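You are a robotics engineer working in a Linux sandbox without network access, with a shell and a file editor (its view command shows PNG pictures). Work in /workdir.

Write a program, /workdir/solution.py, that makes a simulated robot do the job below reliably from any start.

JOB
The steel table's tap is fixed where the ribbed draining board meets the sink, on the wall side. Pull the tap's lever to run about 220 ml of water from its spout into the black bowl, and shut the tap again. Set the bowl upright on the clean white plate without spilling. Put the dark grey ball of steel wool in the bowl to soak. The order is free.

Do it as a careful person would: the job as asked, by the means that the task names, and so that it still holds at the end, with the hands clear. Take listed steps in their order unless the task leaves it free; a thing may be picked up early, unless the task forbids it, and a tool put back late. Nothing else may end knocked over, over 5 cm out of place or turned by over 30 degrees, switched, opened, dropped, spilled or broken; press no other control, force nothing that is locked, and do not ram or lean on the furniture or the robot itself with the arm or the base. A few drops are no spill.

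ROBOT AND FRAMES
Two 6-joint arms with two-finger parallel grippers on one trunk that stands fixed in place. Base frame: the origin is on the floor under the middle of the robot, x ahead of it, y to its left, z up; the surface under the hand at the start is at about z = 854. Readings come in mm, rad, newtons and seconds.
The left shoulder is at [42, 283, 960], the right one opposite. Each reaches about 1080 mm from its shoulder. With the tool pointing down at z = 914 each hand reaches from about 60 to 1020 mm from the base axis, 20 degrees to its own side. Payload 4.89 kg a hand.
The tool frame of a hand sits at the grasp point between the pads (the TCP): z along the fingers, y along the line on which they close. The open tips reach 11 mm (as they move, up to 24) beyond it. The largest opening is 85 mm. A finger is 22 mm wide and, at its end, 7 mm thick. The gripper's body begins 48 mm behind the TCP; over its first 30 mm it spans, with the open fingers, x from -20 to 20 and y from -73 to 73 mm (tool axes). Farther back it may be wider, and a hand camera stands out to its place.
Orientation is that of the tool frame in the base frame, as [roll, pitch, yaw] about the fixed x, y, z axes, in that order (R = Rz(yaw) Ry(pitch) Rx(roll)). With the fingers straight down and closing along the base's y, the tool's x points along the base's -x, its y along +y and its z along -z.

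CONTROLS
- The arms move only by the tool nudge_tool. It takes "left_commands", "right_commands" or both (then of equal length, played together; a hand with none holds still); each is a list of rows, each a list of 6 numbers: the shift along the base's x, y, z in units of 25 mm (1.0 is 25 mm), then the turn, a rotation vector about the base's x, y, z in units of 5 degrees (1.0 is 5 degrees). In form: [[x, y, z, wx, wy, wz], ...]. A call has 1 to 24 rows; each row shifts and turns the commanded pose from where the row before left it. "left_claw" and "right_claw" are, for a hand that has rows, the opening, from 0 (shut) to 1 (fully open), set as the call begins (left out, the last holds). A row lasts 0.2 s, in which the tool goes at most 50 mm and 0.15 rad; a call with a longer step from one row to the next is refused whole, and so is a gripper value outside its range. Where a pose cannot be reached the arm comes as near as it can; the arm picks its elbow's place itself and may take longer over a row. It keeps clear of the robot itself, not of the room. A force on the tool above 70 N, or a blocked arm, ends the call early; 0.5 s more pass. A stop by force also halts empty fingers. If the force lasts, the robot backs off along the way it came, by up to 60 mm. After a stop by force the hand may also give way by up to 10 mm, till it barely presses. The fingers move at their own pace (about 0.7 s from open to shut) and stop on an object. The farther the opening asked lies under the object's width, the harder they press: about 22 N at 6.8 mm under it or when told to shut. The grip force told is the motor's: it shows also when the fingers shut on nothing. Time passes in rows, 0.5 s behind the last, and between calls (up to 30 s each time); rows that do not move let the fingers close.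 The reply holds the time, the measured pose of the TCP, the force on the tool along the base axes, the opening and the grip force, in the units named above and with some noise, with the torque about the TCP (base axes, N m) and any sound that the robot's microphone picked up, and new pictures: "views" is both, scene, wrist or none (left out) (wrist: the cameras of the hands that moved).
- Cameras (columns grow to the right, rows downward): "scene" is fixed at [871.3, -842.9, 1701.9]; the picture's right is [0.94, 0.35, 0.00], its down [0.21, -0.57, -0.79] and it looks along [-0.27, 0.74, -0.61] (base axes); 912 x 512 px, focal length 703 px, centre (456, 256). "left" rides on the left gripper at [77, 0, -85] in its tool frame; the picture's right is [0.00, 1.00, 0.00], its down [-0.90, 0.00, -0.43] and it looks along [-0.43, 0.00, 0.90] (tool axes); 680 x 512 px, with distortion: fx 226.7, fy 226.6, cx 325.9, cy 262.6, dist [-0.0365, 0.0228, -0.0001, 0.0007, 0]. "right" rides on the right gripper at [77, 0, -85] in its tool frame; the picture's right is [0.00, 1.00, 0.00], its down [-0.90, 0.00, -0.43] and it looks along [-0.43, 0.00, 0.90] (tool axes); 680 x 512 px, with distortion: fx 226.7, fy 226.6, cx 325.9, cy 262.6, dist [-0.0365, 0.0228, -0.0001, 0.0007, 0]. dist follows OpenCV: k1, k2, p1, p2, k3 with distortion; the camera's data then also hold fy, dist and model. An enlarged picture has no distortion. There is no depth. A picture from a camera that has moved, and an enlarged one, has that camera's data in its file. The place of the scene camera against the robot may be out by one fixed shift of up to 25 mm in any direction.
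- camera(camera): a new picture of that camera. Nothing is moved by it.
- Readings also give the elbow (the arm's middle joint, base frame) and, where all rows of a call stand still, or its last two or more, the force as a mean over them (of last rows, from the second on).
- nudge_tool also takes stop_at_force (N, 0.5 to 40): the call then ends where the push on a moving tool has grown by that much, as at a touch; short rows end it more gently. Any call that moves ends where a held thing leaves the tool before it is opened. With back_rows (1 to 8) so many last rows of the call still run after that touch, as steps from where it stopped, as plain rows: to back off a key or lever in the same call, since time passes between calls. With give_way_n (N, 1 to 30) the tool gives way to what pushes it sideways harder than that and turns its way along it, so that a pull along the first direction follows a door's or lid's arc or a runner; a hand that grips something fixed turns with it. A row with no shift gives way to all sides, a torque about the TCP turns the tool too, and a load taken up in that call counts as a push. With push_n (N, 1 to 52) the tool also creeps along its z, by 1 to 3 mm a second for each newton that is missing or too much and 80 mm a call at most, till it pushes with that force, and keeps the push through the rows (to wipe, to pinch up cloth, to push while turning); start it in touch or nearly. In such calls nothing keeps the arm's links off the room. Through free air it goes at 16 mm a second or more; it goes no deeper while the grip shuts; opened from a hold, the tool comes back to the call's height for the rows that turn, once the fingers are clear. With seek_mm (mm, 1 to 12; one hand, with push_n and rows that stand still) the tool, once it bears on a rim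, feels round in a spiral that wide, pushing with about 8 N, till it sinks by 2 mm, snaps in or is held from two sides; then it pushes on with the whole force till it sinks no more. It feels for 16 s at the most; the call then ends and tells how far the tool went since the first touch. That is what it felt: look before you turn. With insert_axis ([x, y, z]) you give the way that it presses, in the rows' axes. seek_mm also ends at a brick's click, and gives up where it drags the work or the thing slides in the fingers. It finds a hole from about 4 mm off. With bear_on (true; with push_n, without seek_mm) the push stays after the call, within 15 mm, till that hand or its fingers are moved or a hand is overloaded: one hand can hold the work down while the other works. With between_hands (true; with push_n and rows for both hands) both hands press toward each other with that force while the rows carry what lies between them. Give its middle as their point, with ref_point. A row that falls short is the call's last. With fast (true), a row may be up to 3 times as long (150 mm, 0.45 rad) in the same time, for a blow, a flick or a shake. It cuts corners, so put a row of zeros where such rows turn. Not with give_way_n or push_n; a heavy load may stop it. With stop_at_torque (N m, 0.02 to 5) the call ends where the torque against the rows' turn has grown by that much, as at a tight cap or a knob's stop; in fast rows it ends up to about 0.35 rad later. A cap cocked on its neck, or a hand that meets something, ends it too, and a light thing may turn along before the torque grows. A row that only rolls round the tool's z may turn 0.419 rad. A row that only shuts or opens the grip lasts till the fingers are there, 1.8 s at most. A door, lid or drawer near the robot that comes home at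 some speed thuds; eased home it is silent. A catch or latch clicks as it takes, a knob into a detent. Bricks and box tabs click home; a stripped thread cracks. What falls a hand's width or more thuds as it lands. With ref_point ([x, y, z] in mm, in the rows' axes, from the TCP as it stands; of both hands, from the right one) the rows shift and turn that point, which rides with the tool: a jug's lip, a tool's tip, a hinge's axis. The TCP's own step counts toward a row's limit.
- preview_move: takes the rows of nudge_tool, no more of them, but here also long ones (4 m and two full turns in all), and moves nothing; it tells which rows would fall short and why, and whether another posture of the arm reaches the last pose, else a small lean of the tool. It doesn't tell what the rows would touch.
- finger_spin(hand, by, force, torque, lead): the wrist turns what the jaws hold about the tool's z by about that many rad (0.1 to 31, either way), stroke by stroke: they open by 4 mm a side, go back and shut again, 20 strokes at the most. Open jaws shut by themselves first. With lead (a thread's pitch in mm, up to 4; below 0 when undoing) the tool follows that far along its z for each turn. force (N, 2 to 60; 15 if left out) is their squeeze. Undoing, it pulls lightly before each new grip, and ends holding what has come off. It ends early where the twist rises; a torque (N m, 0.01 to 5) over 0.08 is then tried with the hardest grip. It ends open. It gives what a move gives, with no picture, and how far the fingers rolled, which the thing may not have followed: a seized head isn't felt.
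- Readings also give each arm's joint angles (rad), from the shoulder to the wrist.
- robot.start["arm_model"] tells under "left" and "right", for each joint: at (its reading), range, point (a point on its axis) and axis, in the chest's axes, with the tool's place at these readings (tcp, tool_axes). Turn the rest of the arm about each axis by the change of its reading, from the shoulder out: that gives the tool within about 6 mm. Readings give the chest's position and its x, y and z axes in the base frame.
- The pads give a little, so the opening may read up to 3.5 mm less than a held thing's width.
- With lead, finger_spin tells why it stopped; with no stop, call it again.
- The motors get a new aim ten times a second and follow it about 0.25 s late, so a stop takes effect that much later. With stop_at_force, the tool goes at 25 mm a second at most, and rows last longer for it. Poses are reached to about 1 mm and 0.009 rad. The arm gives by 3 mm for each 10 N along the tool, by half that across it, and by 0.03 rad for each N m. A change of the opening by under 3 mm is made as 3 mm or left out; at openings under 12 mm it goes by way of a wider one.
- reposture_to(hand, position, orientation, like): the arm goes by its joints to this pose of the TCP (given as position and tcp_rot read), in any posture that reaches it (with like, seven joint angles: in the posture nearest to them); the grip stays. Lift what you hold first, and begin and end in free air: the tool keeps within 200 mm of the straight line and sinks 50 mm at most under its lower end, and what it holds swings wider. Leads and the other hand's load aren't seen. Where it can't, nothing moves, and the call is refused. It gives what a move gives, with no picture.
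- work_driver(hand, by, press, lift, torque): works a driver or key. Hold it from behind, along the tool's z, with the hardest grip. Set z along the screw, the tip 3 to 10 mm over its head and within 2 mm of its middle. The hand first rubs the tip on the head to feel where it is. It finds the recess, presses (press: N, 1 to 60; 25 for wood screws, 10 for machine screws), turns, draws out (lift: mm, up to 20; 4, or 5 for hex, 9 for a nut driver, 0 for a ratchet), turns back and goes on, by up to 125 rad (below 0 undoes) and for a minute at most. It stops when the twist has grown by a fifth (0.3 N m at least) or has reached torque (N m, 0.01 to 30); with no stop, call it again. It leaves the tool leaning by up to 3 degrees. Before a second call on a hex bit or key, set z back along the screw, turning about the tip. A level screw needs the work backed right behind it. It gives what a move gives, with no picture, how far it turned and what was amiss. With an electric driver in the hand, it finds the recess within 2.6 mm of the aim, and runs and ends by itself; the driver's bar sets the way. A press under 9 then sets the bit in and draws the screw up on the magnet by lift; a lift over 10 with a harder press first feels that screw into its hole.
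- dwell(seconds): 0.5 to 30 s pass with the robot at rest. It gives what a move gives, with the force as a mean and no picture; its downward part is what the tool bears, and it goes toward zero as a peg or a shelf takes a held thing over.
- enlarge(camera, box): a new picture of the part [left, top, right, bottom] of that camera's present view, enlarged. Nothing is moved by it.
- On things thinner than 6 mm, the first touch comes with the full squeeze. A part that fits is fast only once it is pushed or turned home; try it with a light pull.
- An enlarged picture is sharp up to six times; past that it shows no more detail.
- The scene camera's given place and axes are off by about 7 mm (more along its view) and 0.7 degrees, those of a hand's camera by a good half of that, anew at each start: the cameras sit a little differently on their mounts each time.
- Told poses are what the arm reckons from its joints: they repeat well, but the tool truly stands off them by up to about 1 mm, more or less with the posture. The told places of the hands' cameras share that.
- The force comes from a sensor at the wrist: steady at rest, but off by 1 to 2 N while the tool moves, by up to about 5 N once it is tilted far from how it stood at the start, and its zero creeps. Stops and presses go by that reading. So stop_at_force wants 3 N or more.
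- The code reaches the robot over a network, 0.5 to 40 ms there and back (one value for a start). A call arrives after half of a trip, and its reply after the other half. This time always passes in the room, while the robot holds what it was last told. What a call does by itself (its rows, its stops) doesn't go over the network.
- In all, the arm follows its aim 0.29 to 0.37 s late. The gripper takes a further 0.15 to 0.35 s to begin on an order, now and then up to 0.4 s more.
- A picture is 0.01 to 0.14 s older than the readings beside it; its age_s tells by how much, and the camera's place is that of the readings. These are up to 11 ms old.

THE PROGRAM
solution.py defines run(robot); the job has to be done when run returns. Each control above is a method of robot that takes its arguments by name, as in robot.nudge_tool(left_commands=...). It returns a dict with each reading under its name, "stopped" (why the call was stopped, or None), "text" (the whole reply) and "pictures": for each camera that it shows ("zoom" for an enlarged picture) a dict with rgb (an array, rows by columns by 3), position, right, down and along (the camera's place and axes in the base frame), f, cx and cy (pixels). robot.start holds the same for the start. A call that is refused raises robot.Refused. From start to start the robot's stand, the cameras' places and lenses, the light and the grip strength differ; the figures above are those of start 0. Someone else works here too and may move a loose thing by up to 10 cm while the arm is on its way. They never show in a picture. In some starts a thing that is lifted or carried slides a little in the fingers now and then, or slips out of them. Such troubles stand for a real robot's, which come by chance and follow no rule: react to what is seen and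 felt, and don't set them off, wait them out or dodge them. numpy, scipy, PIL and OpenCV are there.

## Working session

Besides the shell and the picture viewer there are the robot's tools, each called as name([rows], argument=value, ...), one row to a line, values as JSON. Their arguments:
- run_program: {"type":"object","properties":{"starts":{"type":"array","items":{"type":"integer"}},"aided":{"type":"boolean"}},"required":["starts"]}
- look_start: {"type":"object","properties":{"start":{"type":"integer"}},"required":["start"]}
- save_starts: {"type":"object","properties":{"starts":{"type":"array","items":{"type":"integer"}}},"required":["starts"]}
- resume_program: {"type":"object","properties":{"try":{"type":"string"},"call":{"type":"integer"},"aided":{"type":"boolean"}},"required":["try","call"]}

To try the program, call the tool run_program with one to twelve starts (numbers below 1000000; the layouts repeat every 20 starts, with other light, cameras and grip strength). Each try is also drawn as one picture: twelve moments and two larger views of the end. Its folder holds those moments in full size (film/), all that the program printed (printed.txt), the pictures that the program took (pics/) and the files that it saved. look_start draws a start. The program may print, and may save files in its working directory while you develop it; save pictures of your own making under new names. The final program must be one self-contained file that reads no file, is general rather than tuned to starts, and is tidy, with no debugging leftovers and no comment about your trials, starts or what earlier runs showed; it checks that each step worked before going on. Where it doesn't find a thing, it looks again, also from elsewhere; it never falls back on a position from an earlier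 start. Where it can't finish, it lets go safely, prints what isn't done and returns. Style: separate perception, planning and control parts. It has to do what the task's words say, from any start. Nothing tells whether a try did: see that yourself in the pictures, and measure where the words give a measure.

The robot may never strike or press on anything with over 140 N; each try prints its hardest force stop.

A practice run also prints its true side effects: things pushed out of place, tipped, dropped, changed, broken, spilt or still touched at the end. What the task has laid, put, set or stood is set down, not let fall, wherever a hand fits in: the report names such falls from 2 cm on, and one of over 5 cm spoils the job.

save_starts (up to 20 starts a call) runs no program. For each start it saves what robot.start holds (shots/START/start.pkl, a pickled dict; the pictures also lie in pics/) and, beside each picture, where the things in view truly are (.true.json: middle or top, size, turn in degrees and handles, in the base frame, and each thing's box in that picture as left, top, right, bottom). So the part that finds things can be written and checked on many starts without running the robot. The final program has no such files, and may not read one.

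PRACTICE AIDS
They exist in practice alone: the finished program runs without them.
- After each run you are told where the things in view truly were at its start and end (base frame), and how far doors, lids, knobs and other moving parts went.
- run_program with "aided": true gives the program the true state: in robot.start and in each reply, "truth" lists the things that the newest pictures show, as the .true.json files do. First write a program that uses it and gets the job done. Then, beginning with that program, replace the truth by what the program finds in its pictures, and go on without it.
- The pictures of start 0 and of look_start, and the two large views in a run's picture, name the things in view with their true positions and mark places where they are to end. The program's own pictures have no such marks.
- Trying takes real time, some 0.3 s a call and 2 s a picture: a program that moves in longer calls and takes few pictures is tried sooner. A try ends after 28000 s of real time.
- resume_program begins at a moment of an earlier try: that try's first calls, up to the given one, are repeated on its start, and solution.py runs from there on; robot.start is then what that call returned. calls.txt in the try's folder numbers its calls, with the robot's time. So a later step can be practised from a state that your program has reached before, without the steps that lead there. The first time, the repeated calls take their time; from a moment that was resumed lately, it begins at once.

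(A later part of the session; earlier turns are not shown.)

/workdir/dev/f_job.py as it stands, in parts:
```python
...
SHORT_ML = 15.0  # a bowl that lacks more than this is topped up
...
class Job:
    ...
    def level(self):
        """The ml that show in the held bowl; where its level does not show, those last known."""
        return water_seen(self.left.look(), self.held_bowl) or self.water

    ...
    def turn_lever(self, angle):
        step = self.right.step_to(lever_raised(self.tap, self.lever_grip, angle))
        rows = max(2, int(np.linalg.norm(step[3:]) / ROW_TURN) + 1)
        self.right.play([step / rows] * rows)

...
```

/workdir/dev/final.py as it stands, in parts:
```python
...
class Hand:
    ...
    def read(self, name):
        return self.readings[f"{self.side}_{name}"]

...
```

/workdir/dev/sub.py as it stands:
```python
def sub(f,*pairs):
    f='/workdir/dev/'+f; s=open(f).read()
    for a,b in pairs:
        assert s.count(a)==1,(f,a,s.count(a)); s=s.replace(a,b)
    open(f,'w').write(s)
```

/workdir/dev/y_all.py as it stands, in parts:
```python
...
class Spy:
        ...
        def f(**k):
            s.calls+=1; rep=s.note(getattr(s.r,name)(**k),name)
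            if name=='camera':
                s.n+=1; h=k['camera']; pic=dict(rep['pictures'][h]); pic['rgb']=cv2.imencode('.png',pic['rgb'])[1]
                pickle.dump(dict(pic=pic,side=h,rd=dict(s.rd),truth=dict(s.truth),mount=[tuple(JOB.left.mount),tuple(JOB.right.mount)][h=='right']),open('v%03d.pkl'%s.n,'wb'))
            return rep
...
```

```bash
cd /workdir/dev && cat c_vision.py
```

```text
# ----------------------------------------------------------------------------------------------
# Perception: pictures, and shapes fitted to them
# ----------------------------------------------------------------------------------------------

Sighting = namedtuple("Sighting", "pose score")


class View:
    """A hand camera's picture, with the camera's pose and the gripper masked out."""

    def __init__(self, picture, camera, gripper=()):
        self.picture, self.camera = picture, camera
        self.grey = picture["rgb"].astype(np.float32).mean(axis=2)
        self.clear = np.ones_like(self.grey)
        for hull in gripper:
            cv2.fillConvexPoly(self.clear, cv2.convexHull(self.project(hull).astype(np.int32)), 0)

    def project(self, points):
        """The pixels of these points; what lies behind the camera falls outside the picture."""
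        local = (points - self.camera.at) @ self.camera.axes
        depth = np.maximum(local[..., 2], 1.0)
        x = np.where(depth > 1, local[..., 0] / depth, 3).clip(-3, 3)
        y = (local[..., 1] / depth).clip(-3, 3)
        lens = self.picture
        k1, k2, p1, p2, k3 = lens["dist"]
        r2 = x * x + y * y
        gain = 1 + r2 * (k1 + r2 * (k2 + r2 * k3))
        u = x * gain + 2 * p1 * x * y + p2 * (r2 + 2 * x * x)
        v = y * gain + 2 * p2 * x * y + p1 * (r2 + 2 * y * y)
        return np.stack([u, v], -1) * [lens["f"], lens["fy"]] + [lens["cx"], lens["cy"]]

    def gradient(self, blur):
        return np.dstack(np.gradient(cv2.GaussianBlur(self.grey, (0, 0), blur))[::-1])

    @lru_cache(maxsize=16)
    def slopes(self, blur):
        """The brightness gradient over the contrast around it, so that dim edges count too."""
        slope = self.gradient(blur)
        contrast = cv2.GaussianBlur(np.linalg.norm(slope, axis=2), (0, 0), 2 * blur + 1)
        return slope * (self.clear / (2.5 * contrast + 1 / blur))[..., None]

    @lru_cache(maxsize=4)
    def grain(self, blur):
        """The cosine and sine of twice the fine grain's angle, and how tangled it is, up to 1."""
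        x, y = np.moveaxis(self.gradient(0.6) - self.gradient(1.5), 2, 0)
        coarse = np.linalg.norm(self.gradient(2.0), axis=2)
        outlines = coarse > np.percentile(coarse, 95)
        sharpness = (np.hypot(x, y)[outlines].mean() / coarse[outlines].mean()) ** 1.5
        layers = np.dstack([y * y - x * x, -2 * x * y, x * x + y * y, self.grey])
        cos, sin, power, light = np.moveaxis(cv2.GaussianBlur(layers, (0, 0), blur), 2, 0)
        tangle = np.sqrt(np.maximum(power - np.hypot(cos, sin), 0)) / (light + 20)
        return np.dstack([cos / (power + 0.5), sin / (power + 0.5),
                          self.clear * np.clip(12.5 * tangle / sharpness - 0.4, 0, 1)])

    def trace(self, lines):
        """The pixels of these lines' points, and the way that the lines run there."""
        pixels = self.project(lines.points)
        return pixels, unit(self.project(lines.points + 0.5 * lines.tangents) - pixels)

    def edge_support(self, lines, blur):
        """How well an edge in the picture bears out each point of these lines; about 1 at best."""
        pixels, along = self.trace(lines)
        slope = sample(self.slopes(blur), pixels)
        across = slope[..., 1] * along[..., 0] - slope[..., 0] * along[..., 1]
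        across = np.where(lines.polarity == 0, np.abs(across), across * lines.polarity)
        return np.maximum(across, 0) - np.abs((slope * along).sum(axis=-1))

    def dark_support(self, lines, blur):
        """The edge support of those points that have something dark just left of their line."""
        pixels, along = self.trace(lines)
        beside = sample(self.grey, pixels + 6 * along[..., ::-1] * [1, -1])
        return self.edge_support(lines, blur) * np.clip((140 - beside) / 50, 0, 1)

    def wire_support(self, lines, blur):
        """How well the picture shows tangled wire along lines of polarity +1 and none on others."""
        pixels, along = self.trace(lines)
        cos, sin, tangle = np.moveaxis(sample(self.grain(blur), pixels), 2, 0)
        x, y = along[..., 0], along[..., 1]
        alike = cos * (x * x - y * y) + sin * 2 * x * y
        return tangle * np.where(lines.polarity > 0, 1 + alike, -1.5)


def sample(image, pixels):
    """The image's values at these pixels, and 0 outside it."""
    return cv2.remap(image, pixels.astype(np.float32), None, cv2.INTER_LINEAR)


def matcher(views, shape, support=View.edge_support):
    """A function that scores trial poses of the shape by its support in the views."""
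    def match(trials, blur):
        back = np.swapaxes(trials.axes, 1, 2)
        total = 0.0
        for view in views:
            seen = shape(np.einsum("nij,nj->ni", back, view.camera.at - trials.at))
            lines = Edges(trials.at[:, None] + seen.points @ back, seen.tangents @ back,
                          seen.polarity)
            total += support(view, lines, blur).mean(axis=1)
        return total / len(views)
    return match


def refine(match, guess, spread, blurs, about=None, tries=300):
    """The best pose near the guess, by narrowing random trials from coarse blur to fine.

    `spread` tells how far the guess may be off: three shifts and three turns in the frame `about`.
    """
    about = guess if about is None else about
    inner, spread, random = about.inverse() @ guess, np.array(spread), np.random.default_rng(0)

    def poses(steps):
        axes = about.axes @ turn(steps[:, 3:] * spread[3:])
        return Pose(about.place(steps[:, :3] * spread[:3]) + axes @ inner.at, axes @ inner.axes)

    middle, scatter = np.zeros(6), np.eye(6)
    for blur in np.repeat(blurs, 4).tolist():
        steps = random.multivariate_normal(middle, scatter, tries)
        merit = match(poses(steps), blur) - 0.002 * (steps ** 2).sum(axis=1)
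        best = steps[np.argsort(-merit)[:tries // 10]]
        scatter = 0.2 * scatter + 0.8 * (best - middle).T @ (best - middle) / len(best)
        middle = best.mean(axis=0)
    found = poses(middle[None])
    return Sighting(Pose(found.at[0], found.axes[0]), float(match(found, blurs[-1])[0]))


def peaks(match, around, reach, step, count):
    """The best few places, well apart, on a level grid that reaches so far around a pose."""
    x, y = (np.arange(-far, far + step, step) for far in np.broadcast_to(reach, 2))
    places = around.place(np.stack(np.meshgrid(x, y, [0.0]), axis=-1).reshape(-1, 3))
    scores = np.concatenate([
        match(Pose(batch, np.broadcast_to(around.axes, (len(batch), 3, 3))), 2.5)
        for batch in np.array_split(places, 1 + len(places) // 2000)])
    found = []
    for _ in range(count):
        best = places[np.argmax(scores)]
        found.append(Pose(best, around.axes))
        scores[np.linalg.norm(places - best, axis=1) < 4 * step] = -np.inf
    return found


def best_of(sightings):
    return max(sightings, key=lambda sighting: sighting.score)


# ----------------------------------------------------------------------------------------------
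# Perception: finding things
# ----------------------------------------------------------------------------------------------

AHEAD = np.array([800.0, 0.0, BOARD_Z])  # the middle of the region in which the tap is sought

Thing = namedtuple("Thing", "name shape support least_score")
PLATE = Thing("plate", plate_shape, View.edge_support, 0.2)
WOOL = Thing("steel wool", wool_shape, View.wire_support, 0.4)


def bowl_with(water_ml):
    return Thing("bowl", partial(bowl_shape, water_ml=water_ml), View.dark_support, 0.2)


def calibrate_mount(picture):
    """The hand camera's true pose in the tool frame, from how it sees the open fingers."""
    match = matcher([View(picture, CAMERA_MOUNT)], open_gripper_shape)
    gripper = refine(match, Pose(np.zeros(3), np.eye(3)), [4, 4, 6, 0.004, 0.004, 0.004],
                     (5, 3, 1.8, 1.2, 1.2), about=CAMERA_MOUNT, tries=600)
    return gripper.pose.inverse() @ CAMERA_MOUNT if gripper.score > 0.25 else None


def locate(views, thing, near, reach):
    """Where the thing stands, at the height of `near` and within reach of it; None if unseen."""
    match = matcher(views, thing.shape, thing.support)
    distance = min(np.linalg.norm(view.camera.at - near) for view in views)
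    step = max(2.5, 4 * distance / views[0].picture["f"])
    found = best_of(refine(match, guess, [step, step, 0, 0, 0, 0], (2.0, 1.2), tries=120)
                    for guess in peaks(match, Pose(near, np.eye(3)), reach, step, 3))
    return found.pose.at if found.score > thing.least_score else None


def table_axes(views):
    """The table's axes, from the level direction in which its ribs and edges line up best."""
    steps = np.arange(-200, 200) * 2.5
    ground = AHEAD + np.stack(np.meshgrid(steps, steps, [0.0]), axis=-1)[:, :, 0]
    plans = [sample(np.dstack([np.log(view.grey + 20), view.clear]), view.project(ground))
             for view in views]

    def alignment(plan, degrees):
        turned = cv2.warpAffine(plan, cv2.getRotationMatrix2D((200, 200), degrees, 1), (400, 400))
        light, clear = turned[..., 0], turned[..., 1] > 0.99
        across = np.diff(light).clip(-0.1, 0.1) * (clear[:, 1:] & clear[:, :-1])
        return across.sum(axis=0).var()

    best = max(np.arange(-20, 20.5, 0.5), key=lambda angle: sum(alignment(p, angle) for p in plans))
    return turn(np.radians(best) * UP)


def locate_tap(views):
    """The tap's rough pose on the table ahead; None unless one place clearly fits best."""
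    match = matcher(views, tap_shape)
    found = [refine(match, guess, [5, 5, 0, 0, 0, 0.005], (2.0, 1.2), tries=120)
             for guess in peaks(match, Pose(AHEAD, table_axes(views)), (250, 400), 5, 8)]
    best = best_of(found)
    rival = max((other.score for other in found
                 if level_distance(other.pose.at, best.pose.at) > 50), default=0.0)
    return best.pose if best.score > max(0.16, 1.15 * rival) else None


def refine_tap(views, rough):
    """The tap's exact pose from near views; None unless its mixer shows there."""
    whole = matcher(views, tap_shape)
    tap = best_of(refine(whole, guess, [3, 3, 2, 0, 0, 0.005], (2.0, 1.2))
                  for guess in peaks(whole, rough, 32, 2, 3)).pose
    mixer = refine(matcher(views, mixer_shape), tap, [2, 2, 2, 0, 0, 0.003], (1.2, 1.0))
    return mixer.pose if mixer.score > 0.22 else None


def bowl_in_hand(view, tool, grasped, water_ml):
    """The bowl's pose in the tool frame, given how it lay when grasped; None if it does not show.

    The pads hold the wall flat, so the bowl can slide along the fingers but turn only a little.
    """
    match = matcher([view], partial(bowl_shape, water_ml=water_ml))
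    found = best_of(refine(match, tool @ grasped.shifted([0, 0, slide]),
                           [2, 0.4, 6, 0.004, 0.015, 0.003], (2.2, 1.6, 1.2), about=tool, tries=160)
                    for slide in (0, 10, 20, 30))
    return tool.inverse() @ found.pose if found.score > 0.11 else None


def water_seen(view, bowl):
    """The ml in the bowl, from the level circle of the water's edge; None if none shows."""
    outward = heading(np.linspace(0, 2 * np.pi, 90, endpoint=False))
    shores = bowl.place(LEVELS[:, None] * UP)[:, None] + LEVEL_RADII[:, None, None] * outward
    scores = view.edge_support(Edges(shores, np.cross(UP, outward), -1), 1.2).mean(axis=1)
    return float(LEVEL_ML[np.argmax(scores)]) if scores.max() > 0.14 else None


def flow_weighed(times, loads):
    """The ml that run into the bowl each second, from how its weight grows."""
    return float(theilslopes(loads, times)[0]) / NEWTON_PER_ML
```

```bash
cd /workdir/dev && cat d_plan.py e_ctrl.py
```

```text
# ----------------------------------------------------------------------------------------------
# Planning: poses and routes
# ----------------------------------------------------------------------------------------------

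FINGERS_DOWN = frame(-UP, np.array([0.0, 1.0, 0.0]))
SHUT_FINGERTIP = 24.0  # how far the shut fingers reach beyond the TCP

# Lifts of the carried bowl: clear of what lies on the board, or under the nozzle and the lever.
HIGH_LIFT, LOW_LIFT = 42.0, NOZZLE[2] - BOWL_HEIGHT - 11

# Places in the tap's frame: two near views of the tap, and overhead views of the draining board.
TAP_EYES = ((-215, 0, 235), (-120, -190, 235))
BOARD_STATIONS = ((-170, -190, 280), (-280, -290, 240), (-260, -60, 260), (-110, -250, 240))
BOARD_MIDDLE, BOARD_REACH = (-190, -190, 0), (250, 280)


def aiming(eye, target):
    """The tool pose that puts its camera at `eye`, with the target just beyond the fingertips."""
    sight = unit(target - eye)
    sideways = unit(np.cross(UP, sight))
    axes = frame(turn(np.radians(13.5) * sideways) @ sight, sideways)
    return Pose(eye - axes @ CAMERA_MOUNT.at, axes)


def survey_poses(attempt):
    """Poses of the left and the right hand, near the robot, to look for the tap from."""
    shift = (0, -130, 130)[attempt]
    target = np.array([800.0, 60 + 2 * shift, BOARD_Z + 40])
    return [aiming(np.array([360.0, y + shift, BOARD_Z + 300]), target) for y in (190, -170)]


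def left_rest(tap):
    return tap @ Pose(np.array([-330.0, 200, 320]), FINGERS_DOWN)


def right_rest(tap):
    """Out of the left arm's way, with a view over the draining board."""
    return aiming(tap.place([-190, -490, 290]), tap.place([-90, -210, 0]))


def backed_off(pose, distance):
    return pose.shifted(-distance * pose.axes[:, 2])


def rim_grasp():
    """The tool's pose in the bowl's frame: astride the wall, on the side away from the tap."""
    outward = heading(np.radians(150))
    axes = frame(-np.sin(BOWL_WALL_LEAN) * outward - np.cos(BOWL_WALL_LEAN) * UP, outward)
    return Pose((BOWL_RADIUS - 1) * outward + BOWL_HEIGHT * UP + 11 * axes[:, 2], axes)


def bowl_approach(tap, place):
    """The poses by which the left hand comes down on the rim of a bowl standing there."""
    grasp = Pose(place, tap.axes) @ rim_grasp()
    return [backed_off(grasp, 100).shifted(40 * UP), backed_off(grasp, 48), grasp]


def grip_depth(held):
    """How much of the wall lies between the pads, for this pose of the bowl in the tool frame."""
    return SHUT_FINGERTIP - held.place(backed_off(rim_grasp(), 11).at)[2]


def bowl_route(tap, start, end):
    """Level way points for the bowl; to or from the sink it keeps to a lane in front of the tap."""
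    lane, corner = NOZZLE[0] - BOWL_RADIUS - NOZZLE_RADIUS - 18, LEVER_TIP[1] - 40
    start_y, end_y = tap.inverse().place([start, end])[:, 1]
    if max(start_y, end_y) < corner + 30:
        return [end]
    return [tap.place([lane, max(y, corner), 0]) for y in (start_y, end_y)] + [end]


def carrying_height(tap, start, end):
    """The height of the bowl's foot on this leg: low wherever the tap hangs over the rim."""
    way = tap.inverse().place(np.linspace(start, end, 30))[:, :2]
    overhangs = [(NOZZLE, NOZZLE_RADIUS), (LEVER_TIP, 5), ((LEVER_TIP + LEVER_ROOT) / 2, 5)]
    gap = min(np.linalg.norm(way - at[:2], axis=1).min() - radius for at, radius in overhangs)
    return tap.at[2] + (HIGH_LIFT if gap > BOWL_RADIUS + 12 else LOW_LIFT)


def lever_grasp(tap):
    """Leaning along the lever from its free end, with a finger on either side of it."""
    along = unit(at_height(LEVER_TIP - LEVER_ROOT, 0))
    axes = frame(-np.sin(0.6) * along - np.cos(0.6) * UP, np.cross(along, UP))
    return tap @ backed_off(Pose(LEVER_TIP - 17 * along - 2 * UP, axes), 10)


def lever_raised(tap, grasp, angle):
    """The pose of the hand that holds the lever, with the lever pulled up by this angle."""
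    pivot = Pose(tap.place(LEVER_PIVOT), lever_grasp(tap).axes)
    return pivot @ Pose(np.zeros(3), turn([0, angle, 0])) @ pivot.inverse() @ grasp


def wool_approach(bowl_place, place):
    """The poses by which the right hand comes down on the wool, its flat side to the bowl."""
    across = unit(np.cross(UP, bowl_place - place))
    axes = frame(-UP, across if across[1] > 0 else -across)
    return [Pose(place + height * UP, axes) for height in (170, 70, WOOL_HEIGHT / 2)]


# ----------------------------------------------------------------------------------------------
# Control: one hand
# ----------------------------------------------------------------------------------------------

ROW_SECONDS, ROW_TURN, MOST_ROWS = 0.2, 0.14, 24


class Hand:
    """An arm with its gripper, force sensor and camera. Both hands share one set of readings."""

    def __init__(self, robot, side, readings):
        self.robot, self.side, self.readings = robot, side, readings
        self.mount = CAMERA_MOUNT

    def read(self, name):
        return self.readings[f"{self.side}_{name}"]

    @property
    def pose(self):
        return Pose(np.array(self.read("position"), float),
                    Rotation.from_euler("xyz", self.read("tcp_rot")).as_matrix())

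    @property
    def opening(self):
        return self.read("opening")

    def play(self, rows, opening=None, **options):
        """Play these rows of shifts and rotation vectors, given in mm and rad."""
        rows = np.array(rows, float) / ([25] * 3 + [np.radians(5)] * 3)
        options[f"{self.side}_commands"] = rows.tolist()
        if opening is not None:
            options[f"{self.side}_claw"] = min(opening / FULL_OPENING, 1.0)
        try:
            reply = self.robot.nudge_tool(**options)
        except self.robot.Refused as refusal:
            raise Failure(f"a move of the {self.side} hand was refused: {refusal}") from refusal
        self.readings.update(reply)
        if reply["stopped"]:
            raise Failure(f"a move was {reply['stopped']}")

    def step_to(self, goal):
        """The shift and the rotation vector that lead from the tool's pose to the goal."""
        spin = Rotation.from_matrix(goal.axes @ self.pose.axes.T).as_rotvec()
        return np.concatenate([goal.at - self.pose.at, spin])

    def move(self, goal, opening=None, speed=230.0, **options):
        """Go straight to the goal, easing in and out, at no more than `speed` mm a second."""
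        step = self.step_to(goal)
        count = 1.5 * max(np.linalg.norm(step[:3]) / (speed * ROW_SECONDS),
                          np.linalg.norm(step[3:]) / ROW_TURN)
        legs = int(count / (MOST_ROWS - 1)) + 1
        share = np.linspace(0, 1, int(count / legs) + 2)
        rows = np.diff(share * share * (3 - 2 * share), append=1)[:, None] * step / legs
        for _ in range(legs):
            self.play(rows, opening, **options)
        miss = self.step_to(goal)
        if np.linalg.norm(miss[:3]) > 8 or np.linalg.norm(miss[3:]) > 0.08:
            raise Failure(f"the {self.side} hand cannot reach its goal")

    def creep(self, goal):
        """Go slowly to a goal among things, and fail at a touch on the way."""
        self.move(goal, speed=60, stop_at_force=10)

    def back_off(self, distance):
        self.move(backed_off(self.pose, distance), speed=120)

    def grip(self, opening, rise=0.0):
        """Drive the fingers to this opening, raising the hand meanwhile by `rise`."""
        self.play(np.outer([0, 0.3, 0.4, 0.3, 0, 0], [0, 0, rise, 0, 0, 0]), opening)

    def force(self):
        """The mean force on the tool while the robot rests for a moment."""
        self.readings.update(self.robot.dwell(seconds=0.5))
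        return np.array(self.read("mean force"))

    def load(self):
        return -self.force()[2]

    def picture(self):
        return self.robot.camera(camera=self.side)["pictures"][self.side]

    def look(self):
        tool = self.pose
        return View(self.picture(), tool @ self.mount,
                    [tool.place(hull) for hull in gripper_hulls(self.opening)])

    def calibrate(self):
        """Measure how the camera sits on its mount."""
        self.grip(FULL_OPENING)
        self.mount = calibrate_mount(self.picture()) or CAMERA_MOUNT
```

```bash
cd /workdir/dev && cat f_job.py
```

```text
# ----------------------------------------------------------------------------------------------
# Control: the job
# ----------------------------------------------------------------------------------------------

SHORT_ML = 15.0  # a bowl that lacks more than this is topped up
LEAST_FLOW = 6.0  # ml a second; with less, the lever is pulled further
LEVER_LAG = 1.1  # seconds of flow that pass in the calls that open and shut the tap
LEAST_GRIP_DEPTH = 17.0  # with less of its wall between the pads, the bowl is gripped anew
CARRY_SPEED, CARRY_LEG = 110.0, 90.0
AROUND_RIM, AROUND_LEVER, ON_WOOL, OFF_WOOL = 42.0, 34.0, 46.0, 76.0  # openings of the fingers


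class Job:
    """The steps of the job, and what is known of the things in it."""

    def __init__(self, robot):
        self.readings = dict(robot.start)
        self.left, self.right = (Hand(robot, side, self.readings) for side in ("left", "right"))
        self.tap, self.tap_views = None, []
        self.bowl = self.plate = None  # where they last stood
        self.held = None  # while the bowl is held: its pose in the left tool frame
        self.lever_grip = None  # while the lever is held: the right hand's pose with the tap shut
        self.wool_grip = None  # while the wool is held: the right hand's pose where it took it
        self.lever_angle, self.flow = np.radians(7), None
        self.water, self.tap_shut, self.on_plate, self.soaking = 0.0, True, False, False

    @property
    def filled(self):
        return self.water > WANTED_ML - SHORT_ML

    def undone(self):
        checks = (("running the water into the bowl", self.filled),
                  ("shutting the tap", self.tap_shut),
                  ("setting the bowl on the plate", self.on_plate),
                  ("putting the steel wool in the bowl", self.soaking))
        return [step for step, done in checks if not done]

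    def do(self):
        """Work in rounds, each from a fresh look with empty hands, until all is seen to be done."""
        self.find_tap()
        self.inspect()
        for _ in range(10):
            with tolerated():
                if not (self.filled and self.on_plate):
                    self.bring_water_to_plate()
                elif not self.soaking:
                    self.bring_wool_to_bowl()
            self.free_hands()
            if self.held is not None:
                raise Failure("the bowl cannot be set down")
            self.inspect()
            if not self.undone():
                return

    def free_hands(self):
        """Shut the tap, set down whatever is held, and take the empty hands out of the way."""
        for step in (self.leave_tap, self.put_wool_back, self.put_bowl_back, self.withdraw):
            with tolerated():
                step()

    def withdraw(self):
        for hand, rest in ((self.right, right_rest), (self.left, left_rest)):
            if self.tap is None or hand is self.left and self.held is not None:
                continue
            if hand.opening < AROUND_LEVER / 2:
                hand.grip(AROUND_LEVER)
            if hand.pose.at[2] < BOARD_Z + 150:
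                hand.back_off(100)
            hand.move(rest(self.tap), FULL_OPENING)

    # Looking ------------------------------------------------------------------------------

    def find_tap(self):
        """Find the tap from afar, from more places if need be, and then measure it from near."""
        self.left.calibrate()
        self.right.calibrate()
        views = []
        for attempt in range(3):
            for hand, pose in zip((self.left, self.right), survey_poses(attempt)):
                hand.move(pose)
                views.append(hand.look())
            rough = locate_tap(views)
            if rough is None:
                continue
            self.left.move(left_rest(rough))
            self.tap_views = []
            for eye in TAP_EYES:
                self.right.move(aiming(rough.place(eye), rough.place([-30, 10, 80])))
                self.tap_views.append(self.right.look())
            self.tap = refine_tap(self.tap_views, rough)
            if self.tap is not None:
                return
            self.right.move(right_rest(rough))
        raise Failure("the tap is not to be seen")

    def search(self, thing):
        """Look for a thing from over the draining board, from one place after another."""
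        middle = at_height(self.tap.place(BOARD_MIDDLE), BOARD_Z)
        for station in BOARD_STATIONS:
            self.right.move(self.tap @ Pose(np.array(station, float), FINGERS_DOWN), FULL_OPENING)
            place = locate([self.right.look()], thing, middle, BOARD_REACH)
            if place is not None:
                return place
        raise Failure(f"the {thing.name} is not to be seen")

    def inspect(self):
        """See from above whether the bowl stands on the plate and the wool lies in it."""
        self.on_plate = self.soaking = False
        self.plate, self.bowl = self.search(PLATE), self.search(bowl_with(self.water))
        self.on_plate = level_distance(self.bowl, self.plate) < 20
        if self.on_plate:
            self.bowl = self.bowl + PLATE_FLOOR * UP
            self.right.move(Pose(self.bowl + 170 * UP, self.tap.axes @ FINGERS_DOWN))
            afloat = self.bowl + (np.interp(self.water, LEVEL_ML, LEVELS) - 7) * UP
            self.soaking = locate([self.right.look()], WOOL, afloat, 35) is not None

    def home_in(self, hand, opening, thing, place, approach):
        """Take the hand down the approach's three poses, and begin anew if the thing is moved."""
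        far, near, grasp = range(3)
        for _ in range(5):
            hand.move(approach(place)[far], opening)
            for stage, leeway in ((far, 25), (near, 12), (grasp, 7)):
                seen = locate([hand.look()], thing, place, 130)
                if seen is None:
                    raise Failure(f"the {thing.name} is no longer where it was")
                if level_distance(seen, place) > leeway:
                    break
                if stage == grasp:
                    return place
                place = seen
                if stage == far:
                    hand.move(approach(place)[near], speed=150)
                else:
                    hand.creep(approach(place)[grasp])
            for pose in approach(place)[:stage][::-1]:
                hand.move(pose, speed=120)
            place = seen
        raise Failure(f"the {thing.name} does not stay in place")

    # The bowl -----------------------------------------------------------------------------

    def bring_water_to_plate(self):
        self.right.move(right_rest(self.tap))
        self.take_bowl()
        if not self.filled:
            self.carry_along(bowl_route(self.tap, self.bowl, self.tap.place(NOZZLE)))
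            self.fill_bowl()
            self.carry_along(bowl_route(self.tap, self.held_bowl.at, self.plate)[:-1])
            if grip_depth(self.held) < LEAST_GRIP_DEPTH:
                raise Failure("the bowl has slid too far in the fingers")
        self.bring_over_plate()
        self.set_bowl_down(self.plate + PLATE_FLOOR * UP)

    def take_bowl(self):
        self.bowl = self.home_in(self.left, AROUND_RIM, bowl_with(self.water), self.bowl,
                                 partial(bowl_approach, self.tap))
        self.left.grip(0)
        self.check_bowl_hold()
        self.on_plate = False
        if self.water:  # water that has been lost shows in the level
            self.water = min(self.water, self.level() + SHORT_ML)

    def check_bowl_hold(self):
        """Feel that the wall is between the pads, and see how the bowl lies in them now."""
        if 1.6 < self.left.opening < 12:
            seen = bowl_in_hand(self.left.look(), self.left.pose, rim_grasp().inverse(), self.water)
            self.held = seen or self.held
        else:
            self.held = None
        if self.held is None:
            raise Failure("the bowl is not in the fingers")

    @property
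    def held_bowl(self):
        return self.left.pose @ self.held

    def level(self):
        """The ml that show in the held bowl; where its level does not show, those last known."""
        return water_seen(self.left.look(), self.held_bowl) or self.water

    def carry_to(self, place):
        """Carry the bowl upright to this place in short legs, making up for any slide."""
        for _ in range(12):
            way = place - self.held_bowl.at
            if np.linalg.norm(way) < 5:
                return
            leg = way / np.ceil(np.linalg.norm(way) / CARRY_LEG)
            goal = Pose(at_height(self.held_bowl.at + leg, place[2]), self.tap.axes)
            try:
                self.left.move(goal @ self.held.inverse(), speed=CARRY_SPEED)
            finally:
                self.check_bowl_hold()
        raise Failure("the bowl does not keep still in the fingers")

    def carry_along(self, route):
        for place in route:
            start = self.held_bowl.at
            if level_distance(start, place) > 5:
                height = carrying_height(self.tap, start, place)
                self.carry_to(at_height(start, height))
                self.carry_to(at_height(place, height))

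    def bring_over_plate(self):
        """Bring the bowl over the plate's middle, and follow the plate if it is moved."""
        views = [self.right.look()]
        for _ in range(5):
            seen = locate(views, PLATE, self.plate, 130)
            if seen is None:
                raise Failure("the plate is no longer where it was")
            self.plate = seen
            if level_distance(self.held_bowl.at, self.plate) <= 5:
                return
            self.carry_along([self.plate])
            views = [self.left.look(), self.right.look()]
        raise Failure("the plate does not stay in place")

    def set_bowl_down(self, place):
        """Lower the bowl in small steps until the ground takes its weight, and let go."""
        self.carry_to(place + 14 * UP)
        carried = self.left.load()
        for _ in range(16):
            self.left.play([[0, 0, -2, 0, 0, 0]])
            if carried - self.left.load() > 1.5 + 0.6 * NEWTON_PER_ML * self.water:
                self.bowl, self.held = place, None
                self.left.grip(AROUND_RIM - 8)
                return
        raise Failure("nothing bears the bowl")

    def put_bowl_back(self):
        if self.held is not None:
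            self.check_bowl_hold()
            self.carry_along(bowl_route(self.tap, self.held_bowl.at, self.bowl))
            self.set_bowl_down(self.bowl)

    # The tap ------------------------------------------------------------------------------

    def fill_bowl(self):
        self.take_lever()
        for _ in range(5):
            if not self.filled:
                self.run_water()
        self.leave_tap()
        self.tap_shut = not self.bowl_gains()
        if not (self.filled and self.tap_shut):
            raise Failure("the tap does not follow its lever")

    def take_lever(self):
        self.right.move(backed_off(lever_grasp(self.tap), 100), AROUND_LEVER)
        self.tap = refine_tap(self.tap_views + 2 * [self.right.look()], self.tap) or self.tap
        self.right.move(backed_off(lever_grasp(self.tap), 45))
        self.right.creep(lever_grasp(self.tap))
        free = self.right.force()
        self.right.grip(0)
        if not 5 < self.right.opening < 14:
            raise Failure("the lever is not in the fingers")
        across = self.right.pose.axes[:, 1]
        for _ in range(3):  # give way sideways, so that the lever is not swivelled or strained
            push = np.dot(self.right.force() - free, across)
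            if abs(push) < 4:
                break
            self.right.play([np.concatenate([0.15 * push * across, np.zeros(3)])])
        self.lever_grip = self.right.pose

    def turn_lever(self, angle):
        step = self.right.step_to(lever_raised(self.tap, self.lever_grip, angle))
        rows = max(2, int(np.linalg.norm(step[3:]) / ROW_TURN) + 1)
        self.right.play([step / rows] * rows)

    def run_water(self):
        """Open the tap until the missing water has run, shut it, and measure what is there."""
        tare = self.left.load() - NEWTON_PER_ML * self.water
        self.tap_shut = False
        self.turn_lever(self.lever_angle)
        self.water += self.wait_for_water(WANTED_ML - self.water)
        self.shut_tap()
        self.check_bowl_hold()
        weighed = (self.left.load() - tare) / NEWTON_PER_ML
        self.water = float(np.median([self.water, weighed, self.level()]))
        if self.flow < LEAST_FLOW:
            self.lever_angle, self.flow = self.lever_angle + np.radians(3), None

    def wait_for_water(self, missing):
        """Wait until so many ml have run or the flow proves too weak; the result is what has run.

        The scale's zero may jump when an arm moves, so this goes by how fast the weight grows.
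        The level that the hand's camera sees guards against overfilling.
        """
        opened, ran_for = self.readings["time"] - LEVER_LAG, LEVER_LAG
        times, loads = [], []
        while self.flow is None or self.flow * (ran_for + 1.2) < missing:
            risen = self.level() - self.water
            loads.append(self.left.load())
            ran_for = self.readings["time"] - opened
            times.append(ran_for)
            if len(times) >= 4:
                self.flow = max(flow_weighed(times, loads), (risen - 20) / ran_for, 0)
                if self.flow < LEAST_FLOW:
                    return self.flow * ran_for
        time.sleep(max(0.0, missing / self.flow - ran_for))
        return max(missing, self.flow * ran_for)

    def bowl_gains(self):
        return np.median(np.diff([self.left.load() for _ in range(5)])) > 0.04

    def shut_tap(self):
        """Push the lever down on its stop, and a little further for as long as the bowl gains."""
        for beyond in np.radians([1.8, 3, 4.5]):
            self.turn_lever(-beyond)
            self.tap_shut = not self.bowl_gains()
            if self.tap_shut:
                return
        raise Failure("the water keeps running")

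    def leave_tap(self):
        """Shut the tap if it runs, and take the hand off its lever."""
        try:
            if not self.tap_shut:
                if self.lever_grip is None:
                    self.take_lever()
                self.shut_tap()
        finally:
            if self.tap and np.linalg.norm(self.right.pose.at - lever_grasp(self.tap).at) < 70:
                self.lever_grip = None
                self.right.grip(AROUND_LEVER)
                self.right.back_off(100)
                self.right.move(right_rest(self.tap))

    # The steel wool -----------------------------------------------------------------------

    def bring_wool_to_bowl(self):
        place = self.home_in(self.right, FULL_OPENING, WOOL, self.search(WOOL),
                             partial(wool_approach, self.bowl))
        self.right.grip(ON_WOOL, rise=8)
        self.wool_grip = self.right.pose
        hang = self.wool_grip.at[2] - place[2]
        clear = self.bowl[2] + BOWL_HEIGHT + 22 + hang
        self.carry_wool(at_height(self.wool_grip.at, clear))
        for _ in range(5):
            self.carry_wool(at_height(self.bowl, clear))
            seen = locate([self.right.look()], bowl_with(self.water), self.bowl, 130)
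            if seen is None:
                break
            settled, self.bowl = level_distance(seen, self.bowl) < 6, seen
            if settled:
                self.set_wool_down(self.bowl + (18 + hang) * UP)
                return
        raise Failure("the bowl is not under the steel wool")

    def carry_wool(self, place):
        try:
            self.right.move(Pose(place, self.wool_grip.axes), speed=CARRY_SPEED)
        finally:
            if self.right.read("grasp_force") < 3:
                self.wool_grip = None
                raise Failure("the steel wool is not in the fingers")

    def set_wool_down(self, place):
        self.carry_wool(place)
        self.wool_grip = None
        self.right.grip(OFF_WOOL)

    def put_wool_back(self):
        if self.wool_grip is not None:
            clear = self.bowl[2] + BOWL_HEIGHT + 22 + WOOL_HEIGHT
            self.carry_wool(at_height(self.right.pose.at, clear))
            self.carry_wool(at_height(self.wool_grip.at, clear))
            self.set_wool_down(self.wool_grip.at)


def run(robot):
    job = Job(robot)
    with tolerated():
        job.do()
    job.free_hands()
    print("Not done: " + "; ".join(job.undone()) + "." if job.undone() else "Done.")
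```

View /workdir/dev/out/x2.png

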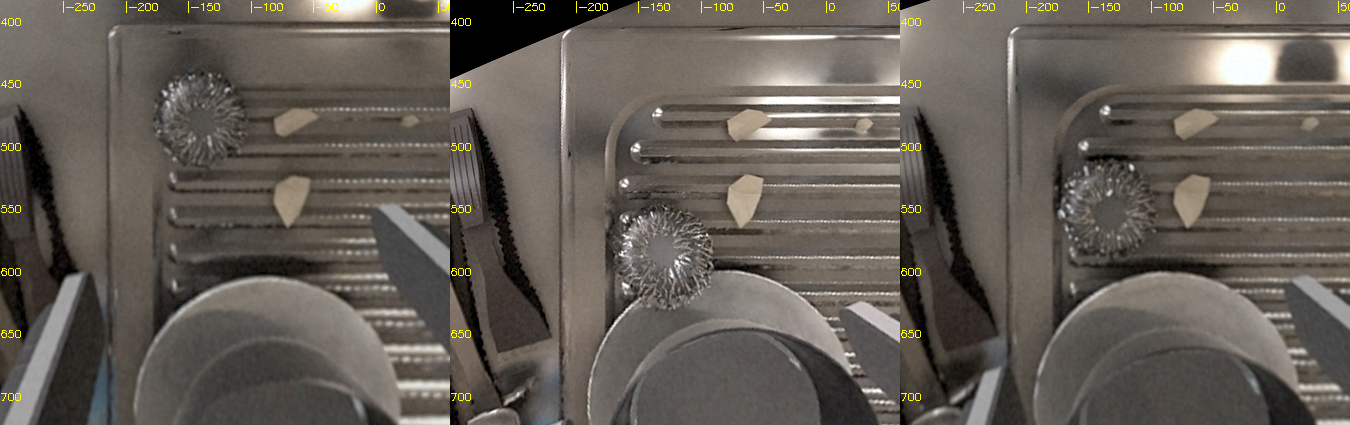

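View /workdir/start0/pics/000_scene.png

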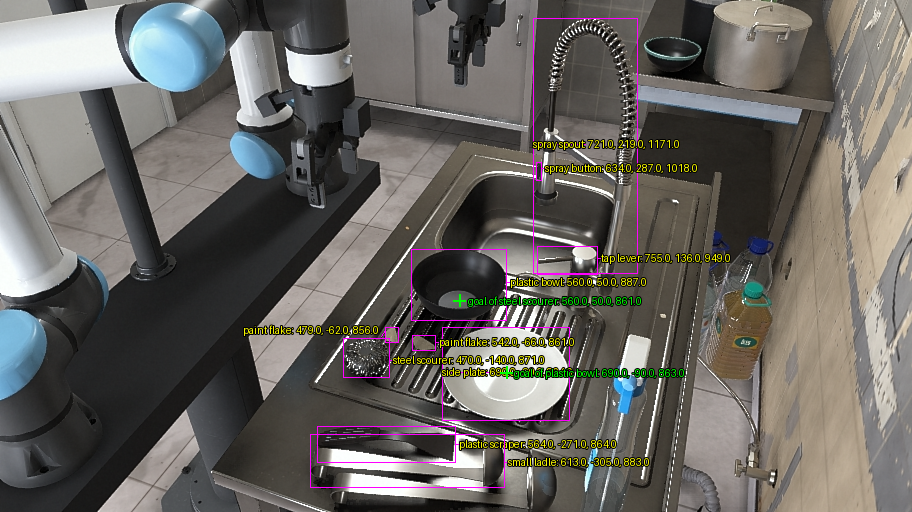

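```bash
cd /workdir/dev && cat sub.py z_spy.py y_starts.py y_fault.py ev.sh x1.py dry.py
```

```text
def sub(f,*pairs):
    f='/workdir/dev/'+f; s=open(f).read()
    for a,b in pairs:
        assert s.count(a)==1,(f,a,s.count(a)); s=s.replace(a,b)
    open(f,'w').write(s)


# ---- development wrapper
import pickle, os
np.set_printoptions(precision=1,suppress=True,linewidth=170)
NAMES={'bowl':'plastic bowl','plate':'side plate','steel wool':'steel scourer'}
LOG=open('log.txt','w')
def log(*a): print('%6.1f'%SPY.t,*a,file=LOG,flush=True)
class Spy:
    def __init__(s,r):
        s.r=r; s.start=r.start; s.Refused=r.Refused; s.truth={}; s.prev={}; s.rd={}; s.t=0; s.n=0; s.calls=0; s.note(r.start,'start')
    def note(s,rep,what):
        if 'left_position' in rep: s.rd.update({k:v for k,v in rep.items() if k not in('pictures','truth','arm_model')}); s.t=rep['time']
        tr=rep.get('truth') or []
        if isinstance(tr,dict): tr=tr.get('things',[])
        for t in tr:
            n=t['name']
            if n in NAMES.values():
                h='right' if n=='steel scourer' else 'left'
                rel=Pose(np.array(s.rd[h+'_position']),Rotation.from_euler('xyz',s.rd[h+'_tcp_rot']).as_matrix()).inverse().place(t['centre']); c=np.array(t['centre'])
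                if n in s.prev:
                    c0,r0=s.prev[n]
                    if np.linalg.norm(c-c0)>3.5 and np.linalg.norm(rel-r0)>4: log('EVENT',n,c0,'->',c,'rel',r0,'->',rel,'tilt',t['tilt'],'open',s.rd[h+'_opening'])
                s.prev[n]=(c,rel)
            s.truth[n]=t
        if rep.get('stopped'): log('STOPPED',what,rep['stopped'])
        return rep
    def __getattr__(s,name):
        def f(**k):
            s.calls+=1; rep=s.note(getattr(s.r,name)(**k),name)
            if name=='camera':
                s.n+=1; h=k['camera']; pic=dict(rep['pictures'][h]); pic['rgb']=cv2.imencode('.png',pic['rgb'])[1]
                pickle.dump(dict(pic=pic,side=h,rd=dict(s.rd),truth=dict(s.truth),mount=[tuple(JOB.left.mount),tuple(JOB.right.mount)][h=='right']),open('v%03d.pkl'%s.n,'wb'))
            return rep
        return f
def foot(n):
    t=SPY.truth.get(n); return None if t is None else np.array(t['centre'])-UP*t['size'][2]/2
LAST=[]
def wrap(name,after):
    g=globals(); f=g[name]
    def w(*a,**k):
        LAST.clear(); r=f(*a,**k); after(r,*a,**k); return r
    g[name]=w
_refine=refine
def refine(*a,**k):
    r=_refine(*a,**k); LAST.append(r); return r
def scores(): 
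    b=max(LAST,key=lambda s:s.score); return '%.2f/%.2f'%(b.score,max([s.score for s in LAST if np.linalg.norm(s.pose.at-b.pose.at)>40]+[0]))
def _loc(r,views,thing,near,reach):
    f=foot(NAMES[thing.name]); log('v%03d'%SPY.n,'locate',thing.name,r,scores(),'' if f is None or r is None else 'err %s'%(r-f))
wrap('locate',_loc)
def _tap(r,views,*a):
    t=SPY.truth.get('spray spout'); e=''
    if t and r: e='err %s'%(r.at-(np.array(t['pivot'])-[802,134,940]+[759.7,139.1,854]))
    log('v%03d'%SPY.n,'tap',None if r is None else (r.at,round(float(np.degrees(r.axes[1,0])),1)),scores(),'last %.2f'%LAST[-1].score,e)
wrap('locate_tap',_tap); wrap('refine_tap',_tap)
def _held(r,view,tool,g,w):
    t=SPY.truth.get('plastic bowl')
    if r is None: log('v%03d'%SPY.n,'held None',scores()); return
    b=tool@r; log('v%03d'%SPY.n,'held',b.at,'depth %.1f tilt %.1f'%(grip_depth(r),np.degrees(np.arccos(b.axes[2,2]))),scores(),'open',SPY.rd['left_opening'],'' if t is None else 'err %s tilt %s'%(b.place(UP*32.5)-t['centre'],t['tilt']))
wrap('bowl_in_hand',_held)
wrap('water_seen',lambda r,*a: log('v%03d'%SPY.n,'water seen',r and round(r)))
wrap('calibrate_mount',lambda r,*a: log('mount',r and r.at,scores()))
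def wrapm(cls,name,after):
    f=getattr(cls,name)
    def w(s,*a,**k):
        r=f(s,*a,**k); after(s,r,*a,**k); return r
    setattr(cls,name,w)
wrapm(Hand,'force',lambda s,r,*a,**k: log(s.side,'force',np.round(r,2).tolist(),'z',s.pose.at[2]))
wrapm(Hand,'grip',lambda s,r,*a,**k: log(s.side,'grip',a,'->',s.opening,s.read('grasp_force'),'F',s.read('force'),s.pose.at))
wrapm(Job,'run_water',lambda s,r: (log('WATER',round(s.water),'flow',s.flow),print('water',round(s.water),'flow',s.flow and round(s.flow,1))))
wrapm(Job,'turn_lever',lambda s,r,a: log('lever',round(np.degrees(a),1),s.right.read('force'),s.right.read('wrist_torque'),[t.get('now') for n,t in SPY.truth.items() if 'lever' in n]))
wrapm(Job,'carry_wool',lambda s,r,a: log('wool carried',s.right.pose.at,s.right.opening,s.right.read('grasp_force')))
wrapm(Job,'inspect',lambda s,r: log('INSPECT',s.undone(),'calls',SPY.calls))
_print=print
def print(*a,**k):
    if 'file' not in k: log('PRINT',*a)
    _print(*a,**k)
_init=Job.__init__
def _i(s,r):
    global JOB
    JOB=s; _init(s,r)
Job.__init__=_i
_run=run
def run(robot):
    global SPY
    SPY=Spy.__new__(Spy); SPY.t=0; SPY.__init__(robot); _run(SPY)
STARTS={0: [513.3, 225.4, 1224.6], 1: [457.6, 125.8, 1188.3], 2: [384.9, 50.4, 1203.7], 3: [540.4, 148.9, 1153.6], 4: [461.3, 111.1, 1213.2], 5: [456.8, 127.3, 1193.7], 6: [513.7, 224.2, 1151.0], 7: [374.9, 99.7, 1238.5], 8: [519.2, 317.1, 1144.6], 9: [465.9, 91.4, 1193.1], 10: [547.4, 123.8, 1143.9], 11: [382.7, 65.8, 1210.9], 12: [533.9, 171.2, 1145.2], 13: [458.8, 121.8, 1187.8], 14: [565.6, 227.4, 1181.0], 15: [457.2, 124.8, 1218.9], 16: [530.6, 181.9, 1142.5], 17: [528.0, 188.6, 1190.7], 18: [495.8, 261.8, 1217.3], 19: [466.8, 82.3, 1153.7]}

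def once(cls,name,when,act,before=True):
    f=getattr(cls,name); st=dict(n=0,done=False)
    def w(s,*a,**k):
        st['n']+=1
        if not st['done'] and when(s,st['n'],*a):
            st['done']=True; log('PRINT INJECT',name); r=act(s,f,*a,**k)
            if r!='go': return r
        return f(s,*a,**k)
    setattr(cls,name,w)
def drop_bowl(s,f,*a,**k):
    s.left.grip(30); s.left.grip(0); return 'go'
def drop_wool_at(dist):
    def act(s,f,place):
        p=s.right.pose; d=unit(p.at-place); s.right.move(Pose(place+d*dist,p.axes),speed=110); s.right.grip(80); s.right.grip(46); return 'go'
    once(Job,'carry_wool',lambda s,n,p:n==2,act)
def A(): once(Job,'check_bowl_hold',lambda s,n:n==4,drop_bowl)
def B(): drop_wool_at(118)
def C(): drop_wool_at(88)
def H(): drop_wool_at(10)
def D():
    global LEAST_GRIP_DEPTH
    LEAST_GRIP_DEPTH=50
    def off(s,f): s.bowl=s.bowl+[-40,-50,0]; return 'go'
    once(Job,'take_bowl',lambda s,n:n==1,off)
    def off2(s,f): s.plate=s.plate+[-50,-60,0]; return 'go'
    once(Job,'bring_over_plate',lambda s,n:n==1,off2)
def E():
    def weak(s,f): s.lever_angle=np.radians(2); return 'go'
    once(Job,'run_water',lambda s,n:n==1,weak)
    once(Job,'wait_for_water',lambda s,n,m:n==2,lambda s,f,m:f(s,m*.8))
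def F():
    def bad(s,f,m):
        time.sleep(3); raise Failure('injected')
    once(Job,'wait_for_water',lambda s,n,m:n==1,bad)
    def bad2(s,f,p): raise Failure('injected 2')
    once(Job,'set_wool_down',lambda s,n,p:n==1,bad2)
def G(): once(Job,'bring_over_plate',lambda s,n:n==1,lambda s,f:(drop_bowl(s,f),s.check_bowl_hold()))
_run2=run
def run(robot):
    i=min(STARTS,key=lambda i:np.linalg.norm(np.subtract(STARTS[i],robot.start['left_position'])))
    globals()[PLAN[i]](); _print('scenario',PLAN[i]); _run2(robot)
PLAN={0:'A',1:'B',2:'C',3:'D',6:'E',13:'F',14:'G',18:'H'}
#!/bin/bash
for r in "$@"; do echo == $r; grep -E "EVENT|STOPPED|WATER|PRINT|held None|locate (bowl|plate) None" $r/log.txt | sed -E 's/; the commanded.*//; s/rel \[[^]]*\] -> \[[^]]*\] //; s/ +/ /g' | cut -c1-150; done
from lib import *
import re
R=[]
for run in RUNS(sys.argv[1]):
    L=open(f'/workdir/runs/{run}/log.txt').read()
    ns=re.findall(r'v(\d+) water seen (\S+)',L[:L.find('WATER')])
    if not ns: continue
    rd=lambda n: pickle.load(open(f'/workdir/runs/{run}/v{n}.pkl','rb'))['rd']
    a,b=rd(ns[0][0]),rd(ns[-1][0]); f=rd(ns[1][0])
    w=(a['left_mean force'][2]-b['left_mean force'][2])/.00981
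    w1=(a['left_mean force'][2]-f['left_mean force'][2])/.00981
    tq=[np.array(x.get('left_wrist_torque')) for x in (a,b)]
    R.append((w,w1,w-w1,float(ns[-1][1]) if ns[-1][1]!='None' else np.nan)); print(run,np.array(R[-1]).round())
print(np.nanmean(R,0),np.nanstd(R,0),[k for k in a if 'mean' in k])
import runpy,pickle,os,sys
os.makedirs('/tmp/dry',exist_ok=True); os.chdir('/tmp/dry')
for i in map(int,sys.argv[1:]):
    class R:
        class Refused(Exception): pass
        start=pickle.load(open(f'/workdir/shots/{i}/start.pkl','rb'))
        def nudge_tool(s,**k): raise s.Refused('dry')
    runpy.run_path('/workdir/solution.py')['run'](R())
```

```bash
cd /workdir/dev && python3 - <<'E'
from sub import sub
sub('c_vision.py',
 ('View.wire_support, 0.4)','View.wire_support, 0.35)'),
 ('max(0.16, 1.15 * rival)','max(0.14, 1.3 * rival)'))
sub('f_job.py',
 ("""        self.lever_angle, self.flow = np.radians(7), None
""","""        self.lever_angle, self.flow, self.tap_used = np.radians(7), None, False
"""),
 ("""        if self.water:  # water that has been lost shows in the level
            self.water = min(self.water, self.level() + SHORT_ML)
""","""        if self.tap_used:  # water that was lost, or that ran unmeasured, shows in the level
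            self.water = float(np.clip(self.water, *self.level() + np.array([-20, SHORT_ML])))
"""),
 ("""        self.tap_shut = False
        self.turn_lever(self.lever_angle)
""","""        self.tap_used, self.tap_shut = True, False
        self.turn_lever(self.lever_angle)
"""))
E
python3 - <<'E'
import re
s=open('/workdir/dev/f_job.py').read()
s=s.replace("""            self.water = float(np.clip(self.water, *self.level() + np.array([-20, SHORT_ML])))
""","""            seen = self.level()
            self.water = float(np.clip(self.water, seen - SHORT_ML, seen + SHORT_ML))
""")
open('/workdir/dev/f_job.py','w').write(s)
s=open('/workdir/dev/y_fault.py').read()
s=s.replace("_run2=run","""def skip_rough(k):
    g=globals(); f=g['locate_tap']; st=[0]
    def w(views):
        st[0]+=1; r=f(views)
        return None if st[0]<=k else r
    g['locate_tap']=w
def I(): skip_rough(1)
def J(): skip_rough(2)
def K():
    g=globals(); f=g['refine_tap']; st=[0]
    def w(*a):
        st[0]+=1; r=f(*a)
        return None if st[0]<=1 else r
    g['refine_tap']=w
_run2=run""")
s=re.sub(r"PLAN=\{.*\}","PLAN={13:'F',0:'J',7:'J',8:'J',10:'K'}",s)
open('/workdir/dev/y_fault.py','w').write(s)
E
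cat z_spy.py y_starts.py y_fault.py > y_all.py; ./build.sh y_all.py; python3 dry.py 0 13
```

```text
1029 final.py
scenario J
Mishap: a move of the left hand was refused: dry.
Not done: running the water into the bowl; setting the bowl on the plate; putting the steel wool in the bowl.
scenario F
Mishap: a move of the left hand was refused: dry.
Not done: running the water into the bowl; setting the bowl on the plate; putting the steel wool in the bowl.
```

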